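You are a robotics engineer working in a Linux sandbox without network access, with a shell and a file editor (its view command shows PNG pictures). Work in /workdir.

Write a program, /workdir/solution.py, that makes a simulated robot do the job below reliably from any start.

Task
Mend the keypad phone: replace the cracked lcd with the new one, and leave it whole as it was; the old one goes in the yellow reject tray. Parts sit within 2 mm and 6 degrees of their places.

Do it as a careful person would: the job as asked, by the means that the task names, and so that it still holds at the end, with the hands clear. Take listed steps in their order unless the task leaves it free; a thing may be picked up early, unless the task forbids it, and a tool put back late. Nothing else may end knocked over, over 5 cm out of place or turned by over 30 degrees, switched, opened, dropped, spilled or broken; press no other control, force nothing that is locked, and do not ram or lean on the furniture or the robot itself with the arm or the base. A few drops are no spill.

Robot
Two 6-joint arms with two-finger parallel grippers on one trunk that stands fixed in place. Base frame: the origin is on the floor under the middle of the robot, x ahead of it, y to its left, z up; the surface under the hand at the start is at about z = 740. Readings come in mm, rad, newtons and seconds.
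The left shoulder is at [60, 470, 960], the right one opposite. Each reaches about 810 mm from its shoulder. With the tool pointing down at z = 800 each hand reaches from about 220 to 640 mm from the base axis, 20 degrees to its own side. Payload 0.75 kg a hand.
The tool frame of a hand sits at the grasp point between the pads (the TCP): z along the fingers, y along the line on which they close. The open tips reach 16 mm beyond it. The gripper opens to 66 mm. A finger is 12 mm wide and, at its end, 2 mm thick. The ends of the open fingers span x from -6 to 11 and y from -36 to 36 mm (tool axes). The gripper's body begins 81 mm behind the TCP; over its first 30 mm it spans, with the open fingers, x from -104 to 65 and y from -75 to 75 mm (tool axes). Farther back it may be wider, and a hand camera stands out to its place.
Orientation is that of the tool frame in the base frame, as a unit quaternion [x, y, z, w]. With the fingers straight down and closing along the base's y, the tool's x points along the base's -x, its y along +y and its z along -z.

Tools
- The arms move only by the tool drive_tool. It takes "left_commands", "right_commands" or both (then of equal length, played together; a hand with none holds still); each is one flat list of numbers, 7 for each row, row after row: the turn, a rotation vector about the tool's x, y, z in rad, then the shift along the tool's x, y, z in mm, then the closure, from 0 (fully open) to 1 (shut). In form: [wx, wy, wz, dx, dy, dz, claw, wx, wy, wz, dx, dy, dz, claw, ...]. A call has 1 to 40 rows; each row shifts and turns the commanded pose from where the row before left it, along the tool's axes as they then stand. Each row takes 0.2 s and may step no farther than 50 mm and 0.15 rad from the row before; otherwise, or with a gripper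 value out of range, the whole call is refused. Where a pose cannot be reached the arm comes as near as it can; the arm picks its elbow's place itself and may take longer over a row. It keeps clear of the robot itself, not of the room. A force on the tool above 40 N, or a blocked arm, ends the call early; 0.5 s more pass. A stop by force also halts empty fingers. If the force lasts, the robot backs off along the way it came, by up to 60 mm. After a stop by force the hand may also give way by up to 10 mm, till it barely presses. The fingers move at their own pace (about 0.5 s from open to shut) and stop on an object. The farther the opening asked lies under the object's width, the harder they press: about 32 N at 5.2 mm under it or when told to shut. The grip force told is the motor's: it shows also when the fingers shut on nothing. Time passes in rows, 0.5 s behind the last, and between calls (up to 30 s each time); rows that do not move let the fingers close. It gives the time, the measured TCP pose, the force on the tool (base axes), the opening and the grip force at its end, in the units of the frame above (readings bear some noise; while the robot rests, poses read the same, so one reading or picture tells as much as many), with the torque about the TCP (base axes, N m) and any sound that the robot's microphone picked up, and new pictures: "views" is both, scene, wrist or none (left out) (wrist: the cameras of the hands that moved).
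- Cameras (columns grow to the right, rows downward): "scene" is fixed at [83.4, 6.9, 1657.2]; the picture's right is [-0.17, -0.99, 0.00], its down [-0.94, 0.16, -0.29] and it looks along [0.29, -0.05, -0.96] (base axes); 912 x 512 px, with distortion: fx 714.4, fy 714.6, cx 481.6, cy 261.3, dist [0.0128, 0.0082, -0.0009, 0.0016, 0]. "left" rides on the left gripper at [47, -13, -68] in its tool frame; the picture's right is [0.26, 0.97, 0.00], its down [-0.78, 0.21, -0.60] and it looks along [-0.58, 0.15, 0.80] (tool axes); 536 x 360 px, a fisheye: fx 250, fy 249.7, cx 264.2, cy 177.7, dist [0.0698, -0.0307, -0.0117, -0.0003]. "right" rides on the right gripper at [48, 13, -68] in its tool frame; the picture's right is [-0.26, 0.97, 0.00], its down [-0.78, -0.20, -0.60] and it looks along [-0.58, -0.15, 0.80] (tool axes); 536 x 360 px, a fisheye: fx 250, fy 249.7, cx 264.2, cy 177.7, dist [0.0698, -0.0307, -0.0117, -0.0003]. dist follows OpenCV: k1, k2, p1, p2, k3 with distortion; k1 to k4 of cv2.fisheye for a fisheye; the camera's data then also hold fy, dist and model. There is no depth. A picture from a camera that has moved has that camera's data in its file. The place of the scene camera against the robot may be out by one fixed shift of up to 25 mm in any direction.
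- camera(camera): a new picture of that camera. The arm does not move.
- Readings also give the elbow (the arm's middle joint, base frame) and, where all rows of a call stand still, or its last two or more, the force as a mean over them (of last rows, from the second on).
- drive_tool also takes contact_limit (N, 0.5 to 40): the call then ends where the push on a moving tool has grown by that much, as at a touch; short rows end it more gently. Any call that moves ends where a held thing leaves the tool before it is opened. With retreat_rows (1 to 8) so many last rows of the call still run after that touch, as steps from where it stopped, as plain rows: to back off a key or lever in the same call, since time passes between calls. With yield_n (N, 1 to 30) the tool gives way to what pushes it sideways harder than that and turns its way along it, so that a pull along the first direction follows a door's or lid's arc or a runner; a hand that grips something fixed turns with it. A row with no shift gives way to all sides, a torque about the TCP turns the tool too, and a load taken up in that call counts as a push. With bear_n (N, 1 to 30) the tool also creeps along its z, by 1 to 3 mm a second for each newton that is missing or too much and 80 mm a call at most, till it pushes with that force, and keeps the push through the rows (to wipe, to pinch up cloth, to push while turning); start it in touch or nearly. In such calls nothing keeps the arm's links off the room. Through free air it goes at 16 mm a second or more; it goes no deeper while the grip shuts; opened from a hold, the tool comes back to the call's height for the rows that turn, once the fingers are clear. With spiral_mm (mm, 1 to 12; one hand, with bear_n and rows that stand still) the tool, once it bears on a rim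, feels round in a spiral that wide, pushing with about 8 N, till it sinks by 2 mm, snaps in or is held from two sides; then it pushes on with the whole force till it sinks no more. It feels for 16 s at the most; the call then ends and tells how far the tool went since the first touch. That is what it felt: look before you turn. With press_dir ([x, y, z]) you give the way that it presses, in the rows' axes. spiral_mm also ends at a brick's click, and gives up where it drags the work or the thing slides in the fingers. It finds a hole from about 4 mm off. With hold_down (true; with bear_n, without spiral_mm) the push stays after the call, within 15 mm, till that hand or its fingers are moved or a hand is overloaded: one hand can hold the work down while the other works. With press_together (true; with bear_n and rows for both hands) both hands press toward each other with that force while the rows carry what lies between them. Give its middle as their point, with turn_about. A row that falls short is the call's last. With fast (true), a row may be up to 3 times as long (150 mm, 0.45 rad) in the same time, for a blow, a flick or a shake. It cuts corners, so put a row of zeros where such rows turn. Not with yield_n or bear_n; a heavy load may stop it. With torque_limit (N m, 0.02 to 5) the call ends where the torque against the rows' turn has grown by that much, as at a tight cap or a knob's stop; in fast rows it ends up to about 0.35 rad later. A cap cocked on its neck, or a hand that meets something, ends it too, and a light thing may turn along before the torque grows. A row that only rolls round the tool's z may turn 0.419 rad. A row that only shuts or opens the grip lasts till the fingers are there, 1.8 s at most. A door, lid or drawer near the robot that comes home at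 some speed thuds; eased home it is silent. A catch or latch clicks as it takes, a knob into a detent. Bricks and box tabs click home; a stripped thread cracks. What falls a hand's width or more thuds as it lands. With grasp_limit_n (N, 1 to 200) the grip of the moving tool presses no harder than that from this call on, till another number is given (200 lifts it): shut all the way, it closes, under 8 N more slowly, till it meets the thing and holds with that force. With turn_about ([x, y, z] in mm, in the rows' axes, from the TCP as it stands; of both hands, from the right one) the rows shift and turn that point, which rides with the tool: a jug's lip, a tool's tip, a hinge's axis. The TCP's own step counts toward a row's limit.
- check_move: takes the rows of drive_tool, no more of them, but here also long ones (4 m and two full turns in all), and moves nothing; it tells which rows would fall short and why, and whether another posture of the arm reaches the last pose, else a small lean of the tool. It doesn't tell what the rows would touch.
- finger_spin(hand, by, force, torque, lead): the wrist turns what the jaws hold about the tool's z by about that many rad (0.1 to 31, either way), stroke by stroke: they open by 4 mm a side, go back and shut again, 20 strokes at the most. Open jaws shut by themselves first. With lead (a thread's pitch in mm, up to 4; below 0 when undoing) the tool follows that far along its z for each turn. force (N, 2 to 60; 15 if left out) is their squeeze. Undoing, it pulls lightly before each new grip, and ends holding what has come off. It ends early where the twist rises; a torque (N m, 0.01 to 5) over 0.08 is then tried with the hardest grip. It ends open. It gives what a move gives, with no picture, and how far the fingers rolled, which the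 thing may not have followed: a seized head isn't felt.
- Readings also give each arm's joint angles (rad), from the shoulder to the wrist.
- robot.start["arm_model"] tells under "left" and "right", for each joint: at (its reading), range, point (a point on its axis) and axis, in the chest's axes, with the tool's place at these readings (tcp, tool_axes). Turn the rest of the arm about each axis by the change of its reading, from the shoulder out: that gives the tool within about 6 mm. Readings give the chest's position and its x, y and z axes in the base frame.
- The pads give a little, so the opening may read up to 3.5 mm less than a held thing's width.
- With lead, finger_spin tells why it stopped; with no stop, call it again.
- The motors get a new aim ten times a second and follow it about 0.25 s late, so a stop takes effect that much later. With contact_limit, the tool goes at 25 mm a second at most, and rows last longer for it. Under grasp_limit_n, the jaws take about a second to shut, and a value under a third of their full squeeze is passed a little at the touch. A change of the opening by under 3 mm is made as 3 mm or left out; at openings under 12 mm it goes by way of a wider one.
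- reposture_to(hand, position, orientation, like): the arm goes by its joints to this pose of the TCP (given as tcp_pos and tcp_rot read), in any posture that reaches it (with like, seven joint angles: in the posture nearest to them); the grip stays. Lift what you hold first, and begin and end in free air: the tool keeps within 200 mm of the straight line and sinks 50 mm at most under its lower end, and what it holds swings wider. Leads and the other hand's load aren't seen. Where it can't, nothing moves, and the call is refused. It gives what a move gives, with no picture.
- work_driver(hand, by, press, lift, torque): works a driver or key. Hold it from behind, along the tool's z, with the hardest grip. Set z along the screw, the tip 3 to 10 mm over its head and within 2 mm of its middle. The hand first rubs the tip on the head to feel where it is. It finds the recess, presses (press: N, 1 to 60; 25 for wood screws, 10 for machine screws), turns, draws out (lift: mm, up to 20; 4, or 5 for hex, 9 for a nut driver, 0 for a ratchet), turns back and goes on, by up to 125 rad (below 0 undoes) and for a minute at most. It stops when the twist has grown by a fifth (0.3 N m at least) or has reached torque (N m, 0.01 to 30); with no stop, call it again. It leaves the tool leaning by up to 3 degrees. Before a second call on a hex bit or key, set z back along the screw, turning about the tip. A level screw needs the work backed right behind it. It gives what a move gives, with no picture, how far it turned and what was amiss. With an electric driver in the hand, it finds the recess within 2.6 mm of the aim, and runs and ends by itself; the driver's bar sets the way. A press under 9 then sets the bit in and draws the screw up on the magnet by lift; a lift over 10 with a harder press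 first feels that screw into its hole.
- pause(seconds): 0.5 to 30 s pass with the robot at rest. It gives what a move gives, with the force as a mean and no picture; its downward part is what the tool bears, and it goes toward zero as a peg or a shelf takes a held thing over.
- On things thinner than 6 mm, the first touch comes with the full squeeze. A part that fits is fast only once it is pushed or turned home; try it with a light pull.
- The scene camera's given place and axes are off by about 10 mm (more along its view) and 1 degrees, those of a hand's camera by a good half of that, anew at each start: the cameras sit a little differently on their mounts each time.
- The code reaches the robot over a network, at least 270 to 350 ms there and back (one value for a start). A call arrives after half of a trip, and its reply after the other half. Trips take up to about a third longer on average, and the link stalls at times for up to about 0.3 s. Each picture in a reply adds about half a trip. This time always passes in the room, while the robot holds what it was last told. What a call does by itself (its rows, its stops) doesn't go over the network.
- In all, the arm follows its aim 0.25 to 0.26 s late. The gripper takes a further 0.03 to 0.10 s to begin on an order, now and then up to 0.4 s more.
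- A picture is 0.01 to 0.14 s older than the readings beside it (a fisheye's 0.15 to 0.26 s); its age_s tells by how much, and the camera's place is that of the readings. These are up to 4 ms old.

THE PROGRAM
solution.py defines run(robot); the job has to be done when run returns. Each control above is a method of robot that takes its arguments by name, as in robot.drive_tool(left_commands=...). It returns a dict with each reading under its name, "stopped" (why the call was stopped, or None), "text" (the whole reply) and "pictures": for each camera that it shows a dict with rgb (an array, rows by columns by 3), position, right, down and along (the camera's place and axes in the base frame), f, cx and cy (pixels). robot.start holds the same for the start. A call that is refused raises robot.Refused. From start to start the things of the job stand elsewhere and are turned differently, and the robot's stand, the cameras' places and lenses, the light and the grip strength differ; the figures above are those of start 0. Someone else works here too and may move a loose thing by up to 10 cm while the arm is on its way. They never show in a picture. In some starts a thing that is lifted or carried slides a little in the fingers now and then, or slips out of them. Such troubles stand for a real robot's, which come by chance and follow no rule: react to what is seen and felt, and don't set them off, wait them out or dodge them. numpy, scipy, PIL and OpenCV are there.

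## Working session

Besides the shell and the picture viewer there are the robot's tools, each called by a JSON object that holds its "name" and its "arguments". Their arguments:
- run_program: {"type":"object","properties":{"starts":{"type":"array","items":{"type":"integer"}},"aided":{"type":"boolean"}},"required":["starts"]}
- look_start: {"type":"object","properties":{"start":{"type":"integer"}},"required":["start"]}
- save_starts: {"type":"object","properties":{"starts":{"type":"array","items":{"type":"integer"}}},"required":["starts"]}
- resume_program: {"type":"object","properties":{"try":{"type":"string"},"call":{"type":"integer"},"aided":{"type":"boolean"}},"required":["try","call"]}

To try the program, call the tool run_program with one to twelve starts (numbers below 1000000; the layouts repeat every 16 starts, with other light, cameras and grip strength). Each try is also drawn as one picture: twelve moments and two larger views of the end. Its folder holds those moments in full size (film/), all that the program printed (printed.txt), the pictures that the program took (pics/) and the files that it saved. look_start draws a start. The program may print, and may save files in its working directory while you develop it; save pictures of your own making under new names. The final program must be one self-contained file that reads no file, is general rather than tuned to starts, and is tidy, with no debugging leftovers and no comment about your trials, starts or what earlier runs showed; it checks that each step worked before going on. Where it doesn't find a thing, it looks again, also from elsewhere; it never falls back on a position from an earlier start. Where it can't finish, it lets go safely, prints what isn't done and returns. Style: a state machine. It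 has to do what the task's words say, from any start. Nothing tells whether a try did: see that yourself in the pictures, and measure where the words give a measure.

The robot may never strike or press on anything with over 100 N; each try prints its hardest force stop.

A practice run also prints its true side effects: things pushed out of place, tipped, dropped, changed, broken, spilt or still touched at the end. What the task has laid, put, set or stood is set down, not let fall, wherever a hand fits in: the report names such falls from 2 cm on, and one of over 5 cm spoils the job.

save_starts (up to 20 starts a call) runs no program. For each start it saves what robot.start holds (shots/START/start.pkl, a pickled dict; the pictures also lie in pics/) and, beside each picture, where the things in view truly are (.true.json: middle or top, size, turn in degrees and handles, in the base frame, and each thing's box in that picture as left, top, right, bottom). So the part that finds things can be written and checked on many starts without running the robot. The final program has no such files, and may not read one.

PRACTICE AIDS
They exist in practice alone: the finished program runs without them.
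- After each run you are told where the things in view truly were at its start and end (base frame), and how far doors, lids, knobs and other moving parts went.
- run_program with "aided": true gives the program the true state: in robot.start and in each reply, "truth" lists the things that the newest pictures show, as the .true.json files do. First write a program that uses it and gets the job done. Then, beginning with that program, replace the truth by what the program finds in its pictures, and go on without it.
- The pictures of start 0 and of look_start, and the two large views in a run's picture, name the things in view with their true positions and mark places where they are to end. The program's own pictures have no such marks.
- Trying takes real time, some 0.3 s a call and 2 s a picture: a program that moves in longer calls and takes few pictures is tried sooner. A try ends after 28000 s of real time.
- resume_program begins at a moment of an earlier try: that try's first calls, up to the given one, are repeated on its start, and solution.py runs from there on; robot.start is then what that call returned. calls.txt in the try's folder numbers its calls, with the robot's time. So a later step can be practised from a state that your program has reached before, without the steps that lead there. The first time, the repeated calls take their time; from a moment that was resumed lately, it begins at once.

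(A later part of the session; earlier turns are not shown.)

```bash
cd /workdir; sed -n 300,560p src/f_job.py; cat dev/trace.py; cat dev/lg.sh dev/sum.sh
```

```text
        """Move a part to the first of these spots that will do."""
        grasp = self.approach(part, lambda g: np.min(g.cost(spots, 14.0), initial=np.inf))
        if not grasp:
            raise Stuck('there is no room within reach for the %s' % part.name)
        self.pick(part, grasp)
        self.set_down(grasp.hand, spots)

    def set_down(self, hand, spots):
        """Put the held part on the first of these spots that the hand reaches and that shows bare."""
        part, surface = hand.part, Surface(hand.masked(hand.picture))
        spots = spots[np.isfinite(hand.grasp.cost(spots, 14.0))]
        if not len(spots):
            raise Stuck('there is no free spot for the %s' % part.name)
        spot = min(spots[:400], key=lambda s: max(surface.covered(apply(s, part.room())), 3))
        if lean_of(hand.pose @ hand.hold) < 8.0:
            spot = pose((turn('z', yaw_of(spot) - yaw_of(hand.pose @ hand.hold)) @ hand.pose @ hand.hold)[:3, :3],
                        spot[:3, 3])
        self.lower(hand, self.carry(hand, spot))

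    def lower(self, hand, goal):
        """Bring the held part down till it is borne, and let go."""
        part = hand.part
        hand.land(raised(goal, 14.0))
        hand.sink(raised(goal, 5.0))
        if not hand.touch_down(16.0):
            raise Mishap('nothing bears the %s' % part.name)
        self.release(hand)

    def release(self, hand):
        """Let go, and see where the part lies."""
        part = hand.part
        hand.let_go()
        if np.isinf(self.sight(part, hand)):
            self.view(part, hand.grasp)

    def settle_in(self, hand, goal):
        """Slide the held part to its seat under a light load."""
        for _ in range(12):
            miss, load = gap(goal, hand.pose), hand.load()
            if hand.has_heard('snap') or miss[5] > 1.0 or (load > 2.0 and np.hypot(*miss[3:5]) < 0.5):
                return
            hand.steer(goal, 1.0, 0.0, np.clip(0.35 * (load - 3.5), -1.0, 0.6))

    def press_home(self, hand, goal):
        """Press the held part ever harder; tell whether it snapped in or bore its full push."""
        for _ in range(24):
            if hand.has_heard('snap') or hand.load() > hand.part.push:
                return True
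            if hand.pose[2, 3] < goal[2, 3] - 3.0:
                break
            hand.steer(goal, 0.8, 0.3, -2.0 if hand.part.snaps else -1.0)
        return False

    def put_in(self, hand):
        """Put the held part in its seat; let go if it went home, and tell whether it did."""
        part = hand.part
        beside = raised(self.carry(hand, shift(*self.off_phone()) @ part.seat), LOW)
        hand.land(beside)
        hand.glide(-self.off_phone(), beside[2, 3])
        for _ in range(3):
            self.check_hold(hand)
            goal = part.seat @ inverse(hand.hold)
            hand.heard.clear()
            hand.land(raised(goal, 12.0))
            hand.sink(raised(goal, 3.0))
            self.settle_in(hand, goal)
            pressed = self.press_home(hand, goal)
            self.check_hold(hand)
            part.pose = hand.pose @ hand.hold
            if hand.has_heard('snap') or (pressed and part.is_seated(-0.3 if part.snaps else 1.2)):
                self.release(hand)
                return True
            hand.lift(16.0)
            if pressed and part.is_seated():
                part.depths -= 0.4        # the fingers, and not the part, have borne on the phone
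                break
        return False

    def lies_in_tray(self, part, picture):
        """Whether the tray shows all round a part."""
        yellow, in_view = self.tray.patches[0].shows(picture, apply(part.pose, part.rim(5.0))[None])
        return yellow.sum() > 0.7 * max(in_view.sum(), 10) and part.pose[2, 3] < self.tray.pose[2, 3]


# -------------------------------------------------------------------- the job

MOST_VISITS = 12


class State(Enum):
    PREPARE = 'get the hands ready'
    FIND = 'find the phone, the new LCD and the tray'
    FASCIA_OFF = 'take the fascia off'
    MAT_OFF = 'take the key mat off'
    NOTE_SEAT = 'see where the LCD sits'
    REJECT_LCD = 'put the cracked LCD in the tray'
    FIT_LCD = 'fit the new LCD'
    FIT_MAT = 'fit the key mat'
    FIT_FASCIA = 'fit the fascia'
    DONE = 'done'


class Job(Bench):
    """One method for each state; it does that step and tells the next state."""

    def prepare(self):
        for hand in self.hands:
            hand.anchor()
            if hand.calibrate().share < 0.6:
                self.aside(hand, *LOOKOUTS[1])
                raise Mishap('the fingers do not show well')
        return State.FIND

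    def find(self):
        self.survey(self.fascia, self.new, self.tray)
        for thing in (self.tray, self.new, self.fascia):
            self.view(thing)
        self.phone = self.fascia.pose
        for part in (self.mat, self.cracked):
            part.pose = self.phone @ part.home
        self.cracked.model = fitted_lcd_model()
        return State.FASCIA_OFF

    def put_aside(self, part):
        """Park a part on the side of the nearer hand, leaving the middle free for passing things over."""
        self.survey(part)
        grasp = part.grasp or min(self.grasps, key=lambda g: g.cost(part.pose, -20.0))
        spots = self.free_spots(part, shift(self.phone[0, 3] - 70.0, np.sign(grasp.hand.shoulder[1]) * 190.0))
        self.park(part, spots[np.isfinite(grasp.cost(spots, 14.0))])

    def fascia_off(self):
        self.put_aside(self.fascia)
        return State.MAT_OFF

    def mat_off(self):
        self.put_aside(self.mat)
        return State.NOTE_SEAT

    def note_seat(self):
        """Read the cracked LCD's pose in the grasp that will fit the new one, best one that reaches both."""
        grasp = (self.approach(self.cracked, lambda g: g.cost(self.new.pose) / 2)
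                 or self.approach(self.cracked, lambda g: 0.0))
        if not grasp:
            raise Stuck('the phone is out of reach')
        self.straddle(self.cracked, grasp)
        self.cracked.seat = self.new.seat = self.cracked.pose
        self.new.grasp = grasp
        grasp.hand.lift(20.0)
        return State.REJECT_LCD

    def tray_places(self):
        floor = self.tray.pose @ shift(z=4.0 + self.cracked.height - self.tray.height)
        return np.array([floor @ turn('z', yaw) @ shift(-7.0) for yaw in range(0, 360, 15)])

    def carry_to_tray(self, hand):
        """Take the held part over the tray, wherever that is by now; tell the tool's pose that sets it down there."""
        for _ in range(4):
            places = self.tray_places()
            costs = hand.grasp.cost(places, -40.0)
            if np.isinf(costs.min()):
                break
            goal = self.carry(hand, hand.leaned(places[costs.argmin()] @ inverse(hand.hold)) @ hand.hold)
            off = self.sight(self.tray, hand, WIDE)
            if np.isinf(off):
                hand.travel(hand.leaned(raised(hand.pose, 90.0)))
                if np.isinf(self.sight(self.tray, hand, WIDE)):
                    self.tray.pose = None
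                    break
            elif off < 8.0:
                return goal
        raise Mishap('the tray is not where it was')

    def reject_lcd(self):
        part = self.cracked
        self.survey(part, self.tray)
        if apart(part.pose, self.tray.pose) < 75.0 and self.lies_in_tray(part, self.view(part).picture):
            return State.FIT_LCD
        places = self.tray_places()
        hand = self.fetch(part, lambda g: g.cost(places, -20.0).min())
        self.lower(hand, self.carry_to_tray(hand))
        if not self.lies_in_tray(part, hand.picture):
            raise Mishap('the cracked LCD is not in the tray')
        return State.FIT_LCD

    def fit(self, part):
        """Put a part into the phone; tell whether it went home. If not, it is laid on the table."""
        if not self.put_in(self.fetch(part, lambda g: 0.0 if g is part.grasp else np.inf)):
            print('The %s did not go home.' % part.name)
            self.recover()
            return False
        if not part.is_seated():
            raise Mishap('the %s does not lie in its seat' % part.name)
        return True

    def fit_lcd(self):
        return State.FIT_MAT if self.fit(self.new) else State.FIT_LCD

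    def fit_mat(self):
        return State.FIT_FASCIA if self.fit(self.mat) else State.FIT_MAT

    def fit_fascia(self):
        return State.DONE if self.fit(self.fascia) else State.FIT_MAT

    def recover(self):
        """Get the hands free of what they touch, and set down what they hold."""
        for hand in self.hands:
            if hand.adrift:
                hand.anchor()
            if hand.pose[2, 3] < CARRY_HEIGHT + 10.0:
                hand.lift(25.0)
            if hand.part:
                hand.part.pose = None
                hand.look()
                self.set_down(hand, self.free_spots(hand.part, hand.pose))

    def withdraw(self):
        """Leave nothing in the hands, and take them clear."""
        for hand in self.hands:
            hand.calls = 0
        for _ in range(4):
            with suppress(Mishap, Stuck, self.robot.Refused):
                self.recover()
                break
        for hand in self.hands:
            with suppress(Mishap, Stuck, self.robot.Refused):
                if hand.part and hand.touch_down(120.0):
                    hand.let_go()
                self.rest(hand)


def run(robot):
    job, state, visits, shaken = Job(robot), State.PREPARE, Counter(), False
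    while state is not State.DONE and visits[state] < MOST_VISITS:
        visits[state] += 1
        try:
            if shaken:
                job.recover()
                shaken = False
            state = getattr(job, state.name.lower())()
        except (Mishap, robot.Refused) as mishap:
            print('While trying to %s: %s.' % (state.value, mishap))
            shaken = True
        except Stuck as stuck:
            print('Cannot %s: %s.' % (state.value, stuck))
            break
    job.withdraw()
    steps = list(State)
    left = [step.value for step in steps[steps.index(state):-1]]
    print('Not done: %s.' % '; '.join(left) if left else 'The phone is mended.')


# ===== development trace (not in the final program)
import pickle as _pk, time as _time, functools as _ft, traceback as _tb
np.set_printoptions(precision=2, suppress=True, linewidth=200)
_LOG=open('log.txt','w'); _REC=[]; _D=[0]; _N=[0]; _T0=_time.time(); WALL=2400; _LAST={}; _JOB=[None]; _TRUTH={}
def log(*a): print('%4d'%_N[0],' '*_D[0],*a,file=_LOG); _LOG.flush()
def f1(v): return '['+' '.join(f'{a:.1f}' for a in v)+']'
def pp(t): return 'None' if t is None else f1(t[:3,3])+f' yaw {yaw_of(t):.1f} rp '+f1(np.degrees([np.arcsin(t[2,1]),-np.arcsin(t[2,0])]))
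def gg(a,b):
    g=gap(a,b); return f1(g[3:])+f1(np.degrees(g[:3]))
def extra(o):
    return [l for l in o['text'].split('\n') if not l.startswith(('time','left_','right_','chest','stops so far','left joints','right joints')) and l.strip()]
def tt(name):
    t=_TRUTH.get(name.lower().replace('tray','reject tray')); return '' if t is None else f"TRUE {t.get('centre')} y{t.get('yaw')} t{t.get('tilt')} {t.get('foot_top_z')}"
class _Proxy:
    def __init__(s,r): s.r=r; s.start=r.start; s.Refused=r.Refused
    def __getattr__(s,n):
        def f(**k):
            if _time.time()-_T0>WALL: raise SystemExit('watchdog')
            o=getattr(s.r,n)(**k); _N[0]+=1
            if o.get('pictures'):
                _TRUTH.clear()
                for t in o.get('truth',[]) or []: _TRUTH[t['name']]=t
            if n=='camera': _REC.append(dict(n=_N[0],tag='scene',data=o['pictures']['scene'],pose=None,fits=[]))
            if n!='camera' and (o.get('stopped') or extra(o)): log('!!',o.get('stopped') or '',extra(o))
            return o
        return f
def _wrap(cls,name,before=None,after=None):
    f0=getattr(cls,name)
    def f(self,*a,**k):
        if before: before(self,*a,**k)
        _D[0]+=1
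        try: r=f0(self,*a,**k)
        finally: _D[0]-=1
        if after: after(self,r,*a,**k)
        return r
    setattr(cls,name,f)
def _hs(h): return f"{h.side[0]} {f1(h.pose[:3,3])} F{f1(h.wrench[3:])} op {h.opening}"
def _look(h,r): _REC.append(dict(n=_N[0],tag='',side=h.side,data=h.reply['pictures'][h.side],pose=h.pose,mount=h.mount,opening=h.opening,truth=dict(_TRUTH),fits=[],hold=h.hold if h.part else None,part=h.part and h.part.name))
_wrap(Hand,'look',after=_look)
_MN={}
def _loc(m,f,*a,**k):
    if _LAST.get('deep'): return
    _fit(m,f)
def _fit(m,f):
    if _REC: _REC[-1]['fits'].append((_LAST.get('name','?'),f.pose,f.share,f.count,f.sound))
    _LAST.setdefault('f',[]).append('%.2f/%d%s'%(f.share,f.merit,'' if f.sound else 'x'))
_wrap(Model,'locate',after=_loc)
_wrap(Thing,'fit_at',before=lambda t,*a:_LAST.update(deep=1,name=t.name),after=lambda t,f,p,pa,b,le:(_LAST.pop('deep'),_LAST.setdefault('f',[]).append('S' if le is LEVEL else 'L'),_fit(None,f)))
def _fs(): return ' '.join(_LAST.pop('f',[]))
_wrap(Hand,'fly',after=lambda h,r,g,fl,lane=np.inf: log('fly',_hs(h),'goal',f1(g[:3,3]),'floor %.0f lane %.0f'%(fl,lane),'strain',f1(h.strain(h.pose))))
_wrap(Hand,'land',after=lambda h,r,g: log('land',_hs(h),'miss',gg(g,h.pose),'trail',f1(h.trail[3:])))
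_wrap(Hand,'glide',before=lambda h,*a:_LAST.update(g=h.pose),after=lambda h,r,st,z: log('glide',_hs(h),'by',gg(h.pose,_LAST['g']),'zerr %.1f'%(h.pose[2,3]-z),tt(h.part.name)))
_wrap(Hand,'sink',after=lambda h,r,g,**k: log('sink',r,_hs(h),'miss',gg(g,h.pose),'load %.1f'%h.load()))
_wrap(Hand,'touch_down',after=lambda h,r,m: log('touch',r,_hs(h),'part',pp(h.pose@h.hold) if h.part else '','load %.1f'%h.load()))
_wrap(Hand,'lift',before=lambda h,*a,**k:_LAST.update(p=h.pose),after=lambda h,r,*a,**k: log('lift',_hs(h),'by',gg(h.pose,_LAST['p'])))
_wrap(Hand,'set_opening',after=lambda h,r,w: log('open',w,_hs(h),h.grip) if w<1 else None)
_wrap(Hand,'calibrate',after=lambda h,r: log('calibrate',h.side,'%.2f'%r.share,f1(h.mount[:3,3])))
_wrap(Bench,'survey',after=lambda b,r,*t: log('survey',_fs(),*[x.name+pp(x.pose) for x in t]) if 'f' in _LAST else None)
def _sight(b,r,t,h,*a):
    _REC[-1]['tag']=t.name; s=getattr(t,'seat',None)
    log('SIGHT',t.name,_fs(),'off %.1f'%r,pp(t.pose),'tips',f1(apply(inverse(t.pose)@h.pose,TIP)),('seat '+pp(inverse(s)@t.pose)) if s is not None and apart(s,t.pose)<15 else '',tt(t.name))
_wrap(Bench,'sight',before=lambda b,t,*a:_LAST.update(name=t.name),after=_sight)
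def _hold(b,r,h):
    _REC[-1]['tag']='hold '+h.part.name; s=h.part.seat; P=h.pose@h.hold
    log('HOLD',h.part.name,_fs(),pp(h.grasp.tool@h.hold),('seat '+pp(inverse(s)@P)) if s is not None and apart(s,P)<15 else '',tt(h.part.name))
_wrap(Bench,'check_hold',before=lambda b,h:_LAST.update(name=h.part.name),after=_hold)
_wrap(Bench,'draw_clear',before=lambda b,p,g:(log('DRAG',p.name,pp(p.pose)),_LAST.update(drag=1)),after=lambda b,r,p,g:_LAST.pop('drag'))
_wrap(Bench,'pick',before=lambda b,p,g: log('PICK',p.name,g.hand.side,'tilt',g.tilt,'strain',f1(g.hand.strain(g.on(p.pose)))))
_wrap(Bench,'lower',before=lambda b,h,g: log('LOWER',h.part.name,pp(g@h.hold)))
for _n in('settle_in','press_home'): _wrap(Bench,_n,before=lambda b,h,g,n=_n:(_LAST.update(press=(h,g)),log(n)),after=lambda b,r,h,g:_LAST.pop('press'))
def _drv(h,r,*a,**k):
    if 'drag' in _LAST: log('  ,',_hs(h),'load %.1f'%h.load())
    if 'press' in _LAST and h.part: log('  .',pp(inverse(h.part.seat)@h.pose@h.hold),'load %.1f'%h.load(),'F',f1(h.wrench[3:]),'op',h.opening)
_wrap(Hand,'drive',after=_drv)
def _dump(j,name):
    r=j.robot; j.robot=None
    for h in j.hands: h.robot=None; h._r,h.reply=h.reply,{k:v for k,v in h.reply.items() if k not in('pictures','truth')}
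    try:
        idx={id(g):i for i,g in enumerate(j.grasps)}
        _pk.dump(dict(hands=[{k:v for k,v in vars(h).items() if k not in('part','grasp','_r','picture')} for h in j.hands],things=[(t.pose,getattr(t,'seat',None),idx.get(id(getattr(t,'grasp',None))),t.home) for t in j.things],phone=j.phone,state=name),open('state%d.pkl'%_N[0],'wb'))
    finally:
        j.robot=r
        for h in j.hands: h.robot=r; h.reply=h._r
def _st(n):
    def f(j):
        _LAST.pop('press',None); _LAST.pop('drag',None); _LAST.pop('deep',None); log('=====',n,'t',max(h.reply['time'] for h in j.hands),'wall %.0f'%(_time.time()-_T0),'cpu %.0f'%_time.process_time()); _dump(j,n); _pk.dump(_REC,open('rec.pkl','wb'))
    return f
for _s in list(State)[:-1]: _wrap(Job,_s.name.lower(),before=_st(_s.name.lower()))
_wrap(Job,'recover',before=_st('recover')); _wrap(Job,'withdraw',before=_st('withdraw'))
_mi=Mishap.__init__
def _mis(self,*a): log('MISHAP',*a,_fs()); _mi(self,*a)
Mishap.__init__=_mis
_run=run; RESUME=None
def run(robot):
    global Job
    robot=_Proxy(robot)
    if RESUME:
        S=_pk.load(open(RESUME,'rb')); _N[0]=int(re.findall(r'state(\d+)',RESUME)[0]); real=robot.start
        robot.start=dict(_pk.load(open('/workdir/shots/0/start.pkl','rb'))); i0=Job.__init__
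        def init(j,r):
            i0(j,r)
            for h,d in zip(j.hands,S['hands']): vars(h).update(d); h.robot=r
            for t,(p,s,g,ho) in zip(j.things,S['things']): t.pose=p; t.home=ho; t.seat=s; t.grasp=None if g is None else j.grasps[g]
            j.phone=S['phone']
            if j.cracked.home is not None: j.cracked.model=fitted_lcd_model()
        Job.__init__=init; Job.prepare=lambda j: State[S['state'].upper()]
    try: _run(robot)
    except Exception: log(_tb.format_exc()); raise
    finally: _pk.dump(_REC,open('rec.pkl','wb')); log('end wall %.0f'%(_time.time()-_T0))
#!/bin/bash
# lg.sh run from to [pattern to drop]
awk -v a=${2:-0} -v b=${3:-99999} '$1>=a && $1<=b' /workdir/runs/$1/log.txt | grep -v "${4:-^XXX}" | sed -e 's/ F\[[^]]*\]//; s/ trail \[[^]]*\]//; s/  */ /g; s/\.0,/,/g' | cut -c1-${W:-230}
#!/bin/bash
# sum.sh runprefix : one compact block a run
for d in /workdir/runs/$1*; do echo "== $(basename $d) $(tail -1 $d/log.txt | sed 's/  */ /g')"
python3 - $d <<'PY'
import sys,re
L=open(sys.argv[1]+'/log.txt').read().split('\n'); out=[]; last=None
for i,l in enumerate(L):
    t=l.split()
    if len(t)<2: continue
    if t[1]=='PICK': out.append(f"{t[0]}:{t[2][:3]}.{re.search(r'(l|r)(eft|ight) tilt',l).group(1)}{re.search(r'tilt (-?\d+)',l).group(1)}")
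    if t[1]=='MISHAP': out.append('\n   MISHAP@'+t[0]+' '+' '.join(t[2:])[:70]+'\n  ')
    if t[1]=='settle_in': n0=int(t[0])
    if t[1]=='press_home': n1=int(t[0])
    if t[1]=='HOLD' and L[i-1].split()[1] in('.','press_home'):
        p=L[i-1] if L[i-1].split()[1]=='.' else L[i-2]; m=re.search(r'load (\S+)',p); s=re.search(r'seat (\[.*?\])',l)
        out.append(f"<{n1-n0}+{int(t[0])-n1-1} {m and m.group(1)}N{' snap' if any('snap' in x for x in L[i-3:i]) else ''} {s and s.group(1)}>")
    if t[1]=='!!' and not re.search("snap|pop'|left the tool|stops so far",l): out.append('!!'+t[0]+' '+' '.join(t[2:])[:50])
print('  ',' '.join(out))
PY
done
```

```bash
cd /workdir; W=220 dev/lg.sh 035_start8 0 366 'XXX' | head -190
```

```text
 0 ===== prepare t 0.0 wall 0 cpu 1
 5 calibrate left 0.99 [51.4 -13.1 -73.7]
 10 calibrate right 0.99 [38.7 6.2 -46.3]
 10 ===== find t 16.1 wall 12 cpu 2
 11 fly l [231.0 430.5 1028.1] op 65.9 goal [230.0 430.0 1030.0] floor 844 lane inf strain [321.4 13.2]
 12 fly r [231.6 -431.0 1028.2] op 65.9 goal [230.0 -430.0 1030.0] floor 844 lane inf strain [321.4 -13.0]
 13 survey S 0.99/279 S 0.47/61x S 0.70/94 S 1.00/108 fascia[395.2 13.1 774.0] yaw -89.1 rp [0.0 -0.0] new LCD[340.0 144.7 757.0] yaw -98.6 rp [0.0 -0.0] tray[366.5 -172.7 762.0] yaw 108.8 rp [0.0 -0.0]
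 14 fly r [362.6 -172.5 861.8] op 65.9 goal [365.3 -169.3 868.0] floor 834 lane inf strain [439.1 64.2]
 15 land r [364.6 -170.5 846.3] op 65.9 miss [0.7 1.2 1.7][0.2 -0.3 0.1]
 16 SIGHT tray 0.01/1x S 1.00/100 off 27.6 [342.3 -154.4 763.2] yaw 106.5 rp [1.6 -2.1] tips [-23.1 -14.8 68.2] TRUE [345, -155, 751.0] y-71.0 t0 [740, 762.0]
 17 fly r [337.7 -155.5 854.8] op 65.9 goal [341.3 -150.9 869.2] floor 834 lane inf strain [436.6 58.0]
 18 land r [341.8 -150.8 849.6] op 65.9 miss [-0.5 -0.1 -0.4][0.2 0.0 -0.1]
 19 SIGHT tray 1.00/80 off 1.8 [341.0 -155.6 761.7] yaw 106.4 rp [1.7 -1.9] tips [3.0 0.2 71.6] TRUE [345, -155, 751.0] y-71.0 t0 [740, 762.0]
 20 fly r [231.8 -429.7 1029.3] op 65.9 goal [230.0 -430.0 1030.0] floor 844 lane inf strain [321.4 -12.8]
 21 fly l [335.4 144.7 856.6] op 65.9 goal [339.4 141.1 863.0] floor 834 lane inf strain [439.7 -48.7]
 22 land l [337.8 141.8 840.7] op 65.9 miss [1.6 -0.7 2.3][-0.3 -0.3 0.0]
 23 SIGHT new LCD 0.10/10x S 0.86/134 off 21.8 [321.0 164.7 756.0] yaw -94.1 rp [-3.7 1.3] tips [16.2 13.9 69.8] TRUE [320, 155, 754.0] y-97.0 t0 [752, 757.0]
 24 fly l [320.2 163.4 852.1] op 65.9 goal [320.8 161.1 862.0] floor 834 lane inf strain [416.7 -44.6]
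 25 land l [321.1 162.0 842.2] op 65.9 miss [-0.3 -0.9 -0.2][0.1 0.1 0.2]
 26 SIGHT new LCD 0.79/123 S 0.81/126 off 2.4 [322.6 165.8 756.7] yaw -93.1 rp [-0.2 2.2] tips [-2.5 -1.6 69.3] TRUE [320, 155, 754.0] y-97.0 t0 [752, 757.0]
 27 fly l [395.6 11.4 873.3] op 65.9 goal [395.3 9.5 880.0] floor 834 lane inf strain [579.0 -35.0]
 28 land l [396.4 10.1 857.1] op 65.9 miss [-1.1 -0.6 2.9][-0.5 -0.2 -0.2]
 29 SIGHT fascia 0.60/146 S 0.93/209 off 22.0 [376.0 33.2 775.3] yaw -86.5 rp [-1.0 1.7] tips [18.5 17.8 66.3] TRUE [376, 30, 770.0] y-90.0 t0 [767, 774.0]
 30 fly l [374.8 32.1 864.8] op 65.9 goal [376.3 29.6 881.3] floor 834 lane inf strain [554.6 -32.4]
 31 land l [375.5 30.8 855.9] op 65.9 miss [0.8 -1.2 5.4][-0.4 -0.1 0.3]
 32 SIGHT fascia 0.98/274 off 1.8 [377.4 34.9 775.1] yaw -86.5 rp [-0.2 1.6] tips [-1.6 -2.5 64.7] TRUE [376, 30, 770.0] y-90.0 t0 [767, 774.0]
 32 ===== fascia_off t 75.2 wall 56 cpu 11
 33 fly l [373.0 32.5 866.2] op 65.9 goal [377.6 31.3 881.1] floor 834 lane inf strain [555.0 -32.1]
 34 land l [375.5 29.1 862.1] op 65.9 miss [2.1 2.2 -1.0][-0.2 -0.2 -0.0]
 35 SIGHT fascia 0.98/272 off 0.2 [377.2 35.0 775.0] yaw -86.5 rp [-0.1 1.7] tips [-0.0 -2.3 70.9] TRUE [376, 30, 770.0] y-90.0 t0 [767, 774.0]
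 35 PICK fascia left tilt 0 strain [547.8 -32.1]
 37 land l [378.1 30.3 809.0] op 60.0 miss [-0.6 0.7 -5.1][1.0 0.2 -0.2]
 38 SIGHT fascia 0.99/275 off 1.9 [377.3 33.2 774.7] yaw -86.5 rp [-0.2 1.5] tips [-1.9 0.3 17.7] TRUE [376, 30, 770.0] y-90.0 t0 [767, 774.0]
 39 land l [378.2 31.6 794.9] op 60.0 miss [-0.7 -2.3 -0.1][-0.3 -0.1 -0.2]
 41 sink True l [377.7 29.6 786.1] op 60.0 miss [-0.2 -0.3 -0.3][-0.3 -0.1 -0.0] load -1.7
 42 SIGHT fascia 0.99/272 off 0.8 [377.3 32.4 774.6] yaw -86.7 rp [-0.2 1.4] tips [-1.2 0.1 -4.5] TRUE [376, 30, 770.0] y-90.0 t0 [767, 774.0]
 43 open 0.0 l [377.5 29.7 785.9] op 49.0 29.1
 44 !! ['heard: pop']
 44 lift l [376.8 30.9 799.1] op 49.0 by [-0.7 1.2 13.2][0.6 0.3 0.0]
 45 glide l [318.1 24.3 805.0] op 49.0 by [-58.7 -6.6 5.9][-0.6 -0.5 -0.3] zerr 5.1 TRUE [376, 30, 770.0] y-90.0 t0 [767, 774.0]
 46 HOLD fascia 0.96/264 [1.3 -0.0 4.3] yaw -0.2 rp [1.5 -0.5] TRUE [316, 25, 790.0] y-90.0 t0 [786, 793.0]
 47 fly l [287.4 34.8 809.6] op 49.0 goal [289.6 32.3 758.6] floor 824 lane 289 strain [504.2 -24.1]
 47 LOWER fascia [289.4 34.9 747.0] yaw -86.5 rp [1.5 1.2]
 48 land l [289.0 30.8 773.1] op 49.0 miss [0.6 1.5 -0.5][0.1 0.1 0.3]
 52 sink True l [288.9 32.7 763.6] op 49.0 miss [0.7 -0.4 0.0][-0.1 0.1 0.2] load -0.6
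 57 touch True l [289.6 32.9 759.0] op 49.0 part [289.4 35.6 747.4] yaw -86.8 rp [1.6 1.3] load 5.3
 60 lift l [289.5 34.2 776.9] op 61.0 by [-0.4 0.9 18.0][-0.1 -0.1 0.1]
 61 SIGHT fascia 0.97/271 off 1.0 [289.5 36.0 747.6] yaw -86.7 rp [0.3 1.6] tips [-2.6 0.1 13.8] TRUE [288, 33, 743.0] y-90.0 t0 [740, 747.0]
 61 ===== mat_off t 120.9 wall 84 cpu 12
 62 fly l [380.0 6.9 875.9] op 61.0 goal [379.3 4.4 881.4] floor 834 lane inf strain [576.1 -30.8]
 64 land l [379.9 5.3 860.4] op 65.9 miss [-0.6 -0.9 1.0][-0.0 0.2 -0.3]
 65 SIGHT key mat 0.65/127 S 0.60/118 S 0.24/29x S 0.26/26x S 0.61/120 L 0.61/119 L 0.21/41x L 0.29/47x off 3.1 [377.5 7.8 773.4] yaw -87.0 rp [-1.6 0.1] tips [-1.1 0.3 70.6] TRUE [376, 4, 772.0] y-90.0 t0 [768, 775.0]
 65 PICK key mat left tilt 0 strain [567.9 -31.8]
 67 land l [377.1 4.0 803.0] op 47.8 miss [1.0 0.3 -0.6][-0.1 0.1 0.0]
 68 SIGHT key mat 0.80/157 off 1.7 [377.3 6.2 774.4] yaw -87.1 rp [-1.1 0.3] tips [-1.7 -1.0 12.2] TRUE [376, 4, 772.0] y-90.0 t0 [768, 775.0]
 69 land l [378.9 4.2 794.3] op 47.8 miss [-1.1 -1.7 2.2][-0.1 -0.2 -0.1]
 72 sink True l [376.9 3.5 786.9] op 47.8 miss [0.9 -1.0 0.6][-0.4 -0.4 -0.1] load -0.4
 73 SIGHT key mat 0.85/166 off 0.3 [377.3 5.9 774.6] yaw -87.0 rp [-0.9 0.4] tips [-1.4 -0.9 -3.8] TRUE [376, 4, 772.0] y-90.0 t0 [768, 775.0]
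 74 open 0.0 l [377.5 2.5 787.5] op 33.9 28.8
 75 lift l [378.7 1.3 803.9] op 33.9 by [1.2 -1.2 16.4][-0.0 0.0 -0.2]
 76 glide l [318.2 -2.4 807.1] op 33.9 by [-60.5 -3.7 3.2][0.1 -0.1 -0.3] zerr 3.2 TRUE [376, 4, 772.0] y-90.0 t0 [768, 775.0]
 77 HOLD key mat 0.94/184 [1.5 0.3 3.4] yaw 0.6 rp [-0.2 -0.3] TRUE [316, -2, 792.0] y-90.0 t1 [788, 796.0]
 78 fly l [303.7 260.9 822.3] op 33.9 goal [305.5 262.7 759.7] floor 824 lane 305 strain [334.9 -46.9]
 78 LOWER key mat [305.4 264.9 747.2] yaw -86.5 rp [-1.4 0.5]
 79 land l [305.3 260.1 780.2] op 33.9 miss [0.2 2.6 -6.5][0.3 0.2 0.4]
 85 sink True l [304.8 263.3 764.8] op 33.9 miss [0.7 -0.6 -0.1][0.2 0.1 -0.0] load 0.3
 90 touch True l [305.0 263.4 758.1] op 33.9 part [304.9 265.6 745.6] yaw -86.5 rp [-1.3 0.3] load 5.3
 93 lift l [306.2 262.6 779.0] op 45.9 by [1.2 -1.0 21.2][-0.3 -0.5 0.0]
 94 SIGHT key mat 0.76/148 off 2.3 [307.0 265.9 745.2] yaw -86.9 rp [-0.8 0.1] tips [-0.4 -1.4 17.9] TRUE [306, 265, 744.0] y-90.0 t0 [740, 747.0]
 94 ===== note_seat t 188.5 wall 130 cpu 26
 95 fly l [375.2 61.7 873.4] op 45.9 goal [376.0 58.3 880.4] floor 834 lane inf strain [530.0 -33.8]
 97 land l [376.6 60.0 856.6] op 65.9 miss [-0.6 -1.7 3.8][0.0 -0.2 -0.4]
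 98 SIGHT cracked LCD 0.74/167 S 0.73/166 off 2.1 [377.1 61.6 772.9] yaw -86.6 rp [0.4 2.8] tips [-5.4 -0.4 67.2] TRUE [376, 50, 770.0] y-90.0 t0 [767, 772.0]
 100 land l [376.6 58.3 801.5] op 47.8 miss [0.7 -1.0 0.2][-0.0 -0.4 0.3]
 101 SIGHT cracked LCD 0.91/205 off 1.8 [377.3 59.9 772.9] yaw -86.5 rp [0.2 2.2] tips [-3.5 -0.8 12.4] TRUE [376, 50, 770.0] y-90.0 t0 [767, 772.0]
 102 land l [378.5 56.0 795.2] op 47.8 miss [-1.0 -0.2 0.5][-0.2 0.2 -0.2]
 107 sink True l [377.1 55.8 786.9] op 47.8 miss [0.4 -0.0 -0.2][-0.2 0.3 -0.2] load -1.2
 108 SIGHT cracked LCD 0.91/205 off 0.6 [377.1 59.4 772.8] yaw -86.6 rp [0.2 2.0] tips [-0.7 -0.3 -2.1] TRUE [376, 50, 770.0] y-90.0 t0 [767, 772.0]
 109 lift l [375.5 57.5 802.5] op 47.8 by [-1.5 1.6 15.9][0.6 0.3 0.2]
 109 ===== reject_lcd t 215.9 wall 143 cpu 27
 110 fly l [231.7 426.7 1033.2] op 47.8 goal [230.0 430.0 1030.0] floor 844 lane inf strain [324.8 13.6]
 111 fly r [376.5 41.6 871.4] op 65.9 goal [378.0 45.0 878.7] floor 834 lane inf strain [577.3 37.1]
 112 land r [377.1 45.3 856.5] op 65.9 miss [0.9 -0.3 2.2][0.1 -0.1 -0.2]
 113 SIGHT cracked LCD 0.84/139 S 0.58/71x S 0.44/83x off 5.7 [373.3 55.3 774.5] yaw -90.9 rp [-1.8 1.1] tips [9.0 1.8 65.5] seat [3.8 -4.1 1.9] yaw -4.4 rp [-1.8 -0.9] TRUE [376, 50, 770.0] y-90.0 t0 [767, 772.0]
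 113 PICK cracked LCD right tilt -12 strain [576.8 32.7]
 115 land r [375.9 53.4 803.7] op 48.0 miss [-2.0 1.7 1.2][0.3 0.2 0.3]
 116 SIGHT cracked LCD 0.79/133 off 3.4 [376.5 53.9 774.4] yaw -91.4 rp [-2.6 0.9] tips [0.4 -1.7 12.6] seat [5.4 -0.9 1.8] yaw -4.9 rp [-2.6 -1.1] TRUE [376, 50, 770.0] y-90.0 t0 [767, 772.0]
 117 land r [374.7 54.7 798.7] op 48.0 miss [2.5 -0.9 0.1][-0.3 -0.1 -0.3]
 118 land r [376.0 54.6 798.6] op 48.0 miss [1.2 -0.8 0.2][0.1 -0.4 0.2]
 124 sink True r [377.8 53.8 789.9] op 48.0 miss [-0.6 0.0 -0.1][0.1 -0.2 0.1] load -0.1
 125 SIGHT cracked LCD 0.83/142 off 0.7 [377.3 54.0 774.7] yaw -91.4 rp [-2.8 1.0] tips [0.3 -0.2 -1.5] seat [5.3 -0.2 2.1] yaw -4.8 rp [-2.8 -1.0] TRUE [376, 50, 770.0] y-90.0 t0 [767, 772.0]
 126 open 0.0 r [377.7 53.9 789.5] op 34.9 28.3
 127 !! ['heard: pop']
 127 lift r [377.2 52.8 802.3] op 34.9 by [-0.5 -1.1 12.8][-0.3 0.1 0.2]
 128 glide r [319.8 50.4 810.3] op 34.9 by [-57.4 -2.4 8.0][0.2 -0.4 -0.1] zerr 6.8 TRUE [376, 50, 770.0] y-90.0 t0 [767, 772.0]
 129 HOLD cracked LCD 0.83/129 [0.0 0.1 2.0] yaw 0.2 rp [-0.2 0.0] TRUE [318, 47, 791.0] y-90.0 t0 [788, 794.0]
 130 fly r [343.8 -153.4 824.9] op 34.9 goal [345.9 -150.3 763.5] floor 825 lane 310 strain [390.2 -0.9]
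 131 SIGHT tray 1.00/43 off 3.8 [344.4 -157.4 761.5] yaw 106.1 rp [1.7 -1.7] tips [5.9 1.3 46.9] TRUE [345, -155, 751.0] y-71.0 t0 [740, 762.0]
 131 LOWER cracked LCD [345.3 -150.2 749.1] yaw -133.6 rp [-2.5 -0.5]
 132 land r [347.1 -149.8 781.3] op 34.9 miss [-1.2 -0.5 -3.8][-0.2 0.0 0.0]
 136 sink True r [345.9 -150.8 768.8] op 34.9 miss [-0.0 0.5 -0.3][-0.2 0.0 -0.1] load 0.1
 141 touch True r [346.4 -150.4 763.9] op 34.9 part [345.9 -150.2 749.5] yaw -133.4 rp [-2.6 -0.1] load 6.4
 144 lift r [349.1 -148.5 784.7] op 46.9 by [2.1 2.0 21.1][0.8 -0.7 0.1]
 145 SIGHT cracked LCD 0.91/129 off 1.6 [345.8 -148.7 749.2] yaw -133.7 rp [-2.0 -0.6] tips [-2.3 1.0 19.3] TRUE [339, -150, 746.0] y-131.0 t0 [744, 749.0]
 145 ===== fit_lcd t 283.0 wall 176 cpu 30
 146 fly r [232.8 -429.0 1030.0] op 46.9 goal [230.0 -430.0 1030.0] floor 844 lane inf strain [321.8 -12.7]
 147 fly l [319.6 163.5 861.8] op 47.8 goal [322.5 162.2 862.7] floor 834 lane inf strain [415.1 -43.1]
 149 land l [321.5 160.7 844.7] op 65.9 miss [1.0 1.5 -2.0][0.3 0.4 -0.1]
 150 SIGHT new LCD 0.82/128 S 0.82/128 off 1.8 [322.1 165.7 755.8] yaw -92.6 rp [2.1 1.6] tips [-0.7 2.3 72.5] TRUE [320, 155, 754.0] y-97.0 t0 [752, 757.0]
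 150 PICK new LCD left tilt 0 strain [403.4 -41.7]
 152 land l [321.7 162.2 785.0] op 47.8 miss [-0.3 -0.5 -0.3][0.1 -0.2 -0.1]
 153 SIGHT new LCD 0.94/146 off 1.5 [322.7 164.3 756.4] yaw -93.1 rp [0.5 1.9] tips [-2.5 -0.4 12.4] TRUE [320, 155, 754.0] y-97.0 t0 [752, 757.0]
 154 land l [318.6 163.5 777.1] op 47.8 miss [3.8 -3.2 2.2][-0.8 -0.4 0.2]
 155 land l [325.2 156.5 781.5] op 47.8 miss [-2.8 3.8 -2.2][0.9 0.7 0.1]
 156 land l [321.6 160.6 778.5] op 47.8 miss [0.8 -0.3 0.8][-0.3 -0.4 -0.1]
 162 sink True l [322.8 159.6 770.4] op 47.8 miss [-0.4 0.7 -0.1][0.1 -0.0 -0.1] load -0.3
 163 SIGHT new LCD 0.95/148 off 0.6 [322.3 163.8 756.8] yaw -93.3 rp [0.0 1.9] tips [0.0 0.8 -2.5] TRUE [320, 155, 754.0] y-97.0 t0 [752, 757.0]
 164 open 0.0 l [323.4 160.5 769.8] op 34.9 29.3
 165 lift l [323.5 160.8 787.8] op 34.9 by [0.1 0.3 18.0][-0.1 -0.1 -0.2]
 166 HOLD new LCD 0.90/141 [0.1 0.1 3.3] yaw 0.2 rp [1.1 -0.3] TRUE [322, 156, 773.0] y-96.0 t2 [770, 776.0]
 167 fly l [316.8 53.0 818.0] op 34.9 goal [317.6 51.7 785.4] floor 823 lane 307 strain [503.0 -28.2]
 168 land l [317.9 51.2 798.0] op 34.9 miss [-0.3 0.5 1.4][-0.2 0.3 0.1]
 169 glide l [376.2 57.0 795.5] op 34.9 by [58.3 5.8 -2.5][0.1 0.5 0.2] zerr -3.9 TRUE [322, 156, 773.0] y-96.0 t2 [770, 776.0]
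 170 HOLD new LCD 0.94/146 [0.1 0.1 3.3] yaw 0.2 rp [1.1 -0.0] seat [-2.1 -1.1 10.1] yaw 0.1 rp [-0.2 0.7] TRUE [375, 52, 780.0] y-90.0 t0 [777, 783.0]
 171 land l [377.2 55.3 795.9] op 34.9 miss [0.3 0.1 1.5][0.0 -0.0 -0.0]
 177 sink True l [377.4 55.3 788.3] op 34.9 miss [0.1 0.1 0.1][0.0 -0.0 -0.0] load 3.0
 177 settle_in
 177 press_home
 178 . [-0.0 -0.2 1.0] yaw 0.0 rp [-0.0 -0.0] load 3.1 F [0.3 -0.4 3.4] op 34.9
 179 . [0.2 0.0 0.7] yaw 0.0 rp [0.0 -0.1] load 8.7 F [1.5 -2.7 9.0] op 34.9
 180 . [0.6 0.3 0.6] yaw 0.0 rp [0.0 -0.2] load 9.9 F [-0.2 1.3 10.2] op 34.9
 181 . [0.8 0.7 0.6] yaw 0.0 rp [0.0 -0.2] load 11.1 F [-2.5 2.2 11.4] op 34.9
 182 !! ['heard: snap']
 182 . [0.8 0.7 0.3] yaw -0.1 rp [0.1 -0.3] load 16.0 F [-1.8 0.3 16.3] op 34.9
 183 HOLD new LCD 0.87/136 [0.1 0.1 3.3] yaw 0.2 rp [0.7 0.2] seat [0.8 0.7 0.3] yaw -0.2 rp [-0.3 -0.1] TRUE [376, 50, 770.0] y-90.0 t0 [768, 773.0]
 184 !! ['heard: pop']
 186 lift l [376.6 56.5 803.1] op 46.9 by [-1.2 1.3 16.8][0.2 0.6 0.0]
 187 SIGHT new LCD 0.92/143 off 1.4 [377.2 59.9 773.5] yaw -86.5 rp [0.1 2.3] tips [-1.1 -1.0 14.2] seat [-0.5 0.1 0.7] yaw 0.0 rp [-0.1 0.3] TRUE [376, 50, 771.0] y-90.0 t0 [768, 773.0]
 187 ===== fit_mat t 356.4 wall 213 cpu 31
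 188 fly l [307.3 261.8 849.2] op 46.9 goal [307.2 262.3 851.2] floor 834 lane inf strain [339.2 -46.9]
 190 land l [308.4 260.7 835.4] op 65.9 miss [-1.2 1.6 -4.2][0.3 -0.2 0.1]
 191 SIGHT key mat 0.68/134 S 0.68/133 S 0.68/133 L 0.68/134 L 0.69/135 off 2.9 [306.6 267.4 743.3] yaw -86.4 rp [-1.5 2.0] tips [0.6 -0.7 75.9] TRUE [306, 265, 744.0] y-90.0 t0 [740, 747.0]
 191 PICK key mat left tilt 0 strain [330.8 -46.2]
 193 land l [307.4 264.5 772.8] op 47.8 miss [-0.2 -1.2 -0.7][0.3 0.1 -0.1]
 194 SIGHT key mat 0.79/154 off 3.0 [307.1 266.0 745.5] yaw -86.8 rp [-0.8 0.7] tips [-2.8 -0.5 11.3] TRUE [306, 265, 744.0] y-90.0 t0 [740, 747.0]
 195 land l [308.1 262.4 767.4] op 47.8 miss [-0.6 -0.1 0.2][-0.2 -0.1 -0.2]
 199 sink True l [306.6 262.9 758.6] op 47.8 miss [0.9 -0.6 0.0][-0.4 -0.2 -0.1] load -0.3
 200 SIGHT key mat 0.85/166 off 0.7 [307.2 265.5 745.7] yaw -87.0 rp [-0.9 0.1] tips [-1.4 -1.0 -3.2] TRUE [306, 265, 744.0] y-90.0 t0 [740, 747.0]
 201 open 0.0 l [306.8 263.0 758.4] op 33.9 29.1
 202 lift l [307.9 261.8 777.9] op 33.9 by [1.1 -1.2 19.5][-0.6 -0.4 0.0]
 203 HOLD key mat 0.81/158 [1.4 0.3 3.2] yaw 0.0 rp [0.2 -1.3] TRUE [307, 263, 764.0] y-90.0 t0 [760, 767.0]
 204 fly l [314.5 1.9 816.5] op 33.9 goal [317.5 -0.4 787.3] floor 824 lane 308 strain [545.3 -25.6]
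 205 land l [315.5 -0.7 797.2] op 33.9 miss [2.0 0.3 4.1][-0.4 0.0 0.0]
 206 glide l [375.2 5.9 797.2] op 33.9 by [59.7 6.6 0.0][0.4 0.4 0.2] zerr -4.1 TRUE [307, 263, 764.0] y-90.0 t0 [760, 767.0]
 207 HOLD key mat 0.91/178 [1.5 0.3 3.1] yaw -0.1 rp [-0.4 -1.5] seat [-2.8 -2.2 9.8] yaw 0.1 rp [-1.0 0.5] TRUE [373, 7, 782.0] y-90.0 t2 [777, 786.0]
 208 land l [377.5 4.0 797.9] op 33.9 miss [-0.2 -0.7 1.5][0.1 -0.2 0.1]
 212 sink True l [377.4 4.0 790.2] op 33.9 miss [-0.1 -0.7 0.2][-0.0 -0.4 0.1] load -0.1
 212 settle_in
 213 . [-1.1 -0.2 1.2] yaw 0.1 rp [-0.3 0.1] load 1.4 F [-3.3 5.0 3.1] op 33.9
 214 . [-0.9 -0.1 1.1] yaw 0.1 rp [-0.3 0.1] load 2.5 F [-6.5 9.5 4.2] op 33.9
 215 . [-0.2 0.3 0.7] yaw 0.2 rp [-0.3 0.1] load 1.0 F [-6.4 9.2 2.7] op 33.9
 216 . [0.3 0.7 0.5] yaw 0.2 rp [-0.2 -0.0] load 2.3 F [-4.3 5.7 4.0] op 33.9
 217 . [0.4 0.8 -0.0] yaw 0.2 rp [-0.1 0.1] load 6.9 F [1.5 -5.1 8.6] op 33.9
 218 . [0.5 0.8 -0.0] yaw 0.1 rp [0.1 -0.1] load 5.9 F [4.9 -6.8 7.6] op 33.9
 219 . [0.5 0.7 -0.0] yaw -0.0 rp [0.1 -0.3] load 4.7 F [6.3 -8.9 6.4] op 33.9
 220 . [0.4 0.7 0.1] yaw -0.1 rp [0.3 -0.2] load 2.4 F [5.5 -7.5 4.1] op 33.9
 221 . [0.2 0.5 0.1] yaw -0.1 rp [0.3 -0.0] load 2.4 F [6.7 -8.4 4.1] op 33.9
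 221 press_home
 222 . [0.3 0.4 0.1] yaw -0.1 rp [0.3 -0.0] load 2.9 F [6.5 -9.2 4.6] op 33.9
 223 . [0.2 0.1 0.1] yaw -0.1 rp [0.3 -0.0] load 5.0 F [5.0 -8.1 6.7] op 33.9
 224 . [0.2 -0.1 0.1] yaw -0.1 rp [0.2 -0.2] load 3.8 F [1.7 -1.1 5.5] op 33.9
 225 . [0.2 -0.1 0.1] yaw -0.1 rp [0.2 -0.2] load 4.8 F [2.1 -2.3 6.5] op 33.9
 226 . [0.2 -0.1 0.1] yaw -0.1 rp [0.2 -0.2] load 5.3 F [2.6 -1.8 7.0] op 33.9
 227 . [0.2 -0.0 -0.1] yaw -0.1 rp [0.2 -0.3] load 8.4 F [5.4 -6.8 10.1] op 33.9
 228 HOLD key mat 0.88/172 [1.5 0.3 3.0] yaw -0.3 rp [-0.4 -1.6] seat [0.3 -0.1 -0.2] yaw -0.2 rp [0.3 -0.3] TRUE [376, 4, 772.0] y-90.0 t0 [768, 775.0]
 231 lift l [376.2 5.6 802.7] op 45.9 by [-0.8 2.1 15.1][0.7 0.3 0.0]
 232 SIGHT key mat 0.76/149 off 1.5 [377.6 6.1 775.2] yaw -87.8 rp [-1.1 1.3] tips [-3.7 -1.8 12.1] seat [-0.2 0.3 0.6] yaw -0.7 rp [-0.2 0.9] TRUE [376, 4, 772.0] y-91.0 t2 [768, 777.0]
 232 ===== fit_fascia t 436.5 wall 262 cpu 40
 233 fly l [289.5 35.1 841.3] op 45.9 goal [289.7 32.4 853.6] floor 834 lane inf strain [504.6 -24.5]
 235 land l [290.6 32.0 835.5] op 65.9 miss [-0.9 0.4 -1.9][-0.2 0.2 0.2]
 236 SIGHT fascia 0.97/266 off 2.0 [289.4 37.9 747.5] yaw -86.8 rp [0.9 1.8] tips [-0.1 1.9 71.7] TRUE [288, 33, 743.0] y-90.0 t0 [740, 747.0]
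 236 PICK fascia left tilt 0 strain [497.1 -23.9]
 238 land l [290.4 35.3 777.2] op 59.8 miss [-1.0 -1.5 -0.8][0.2 0.1 -0.3]
 239 SIGHT fascia 0.96/270 off 1.9 [289.6 36.1 747.6] yaw -86.8 rp [0.0 1.6] tips [-3.7 0.9 13.3] TRUE [288, 33, 743.0] y-90.0 t0 [740, 747.0]
 240 land l [287.6 35.4 764.8] op 59.8 miss [2.2 -3.2 2.9][-0.6 -0.3 0.2]
 241 land l [289.7 29.3 769.9] op 59.8 miss [0.1 2.9 -2.2][0.5 0.1 -0.1]
 242 land l [290.3 30.6 767.9] op 59.8 miss [-0.5 1.6 -0.2][0.1 0.2 0.1]
 247 sink True l [289.6 32.2 759.3] op 59.8 miss [0.2 0.0 -0.6][0.1 0.2 0.1] load 0.0
 248 SIGHT fascia 0.95/260 off 0.6 [289.2 35.6 747.5] yaw -86.8 rp [0.2 1.6] tips [-0.6 0.4 -4.4] TRUE [288, 33, 743.0] y-90.0 t0 [740, 747.0]
 249 open 0.0 l [290.1 32.7 758.5] op 49.0 29.0
```

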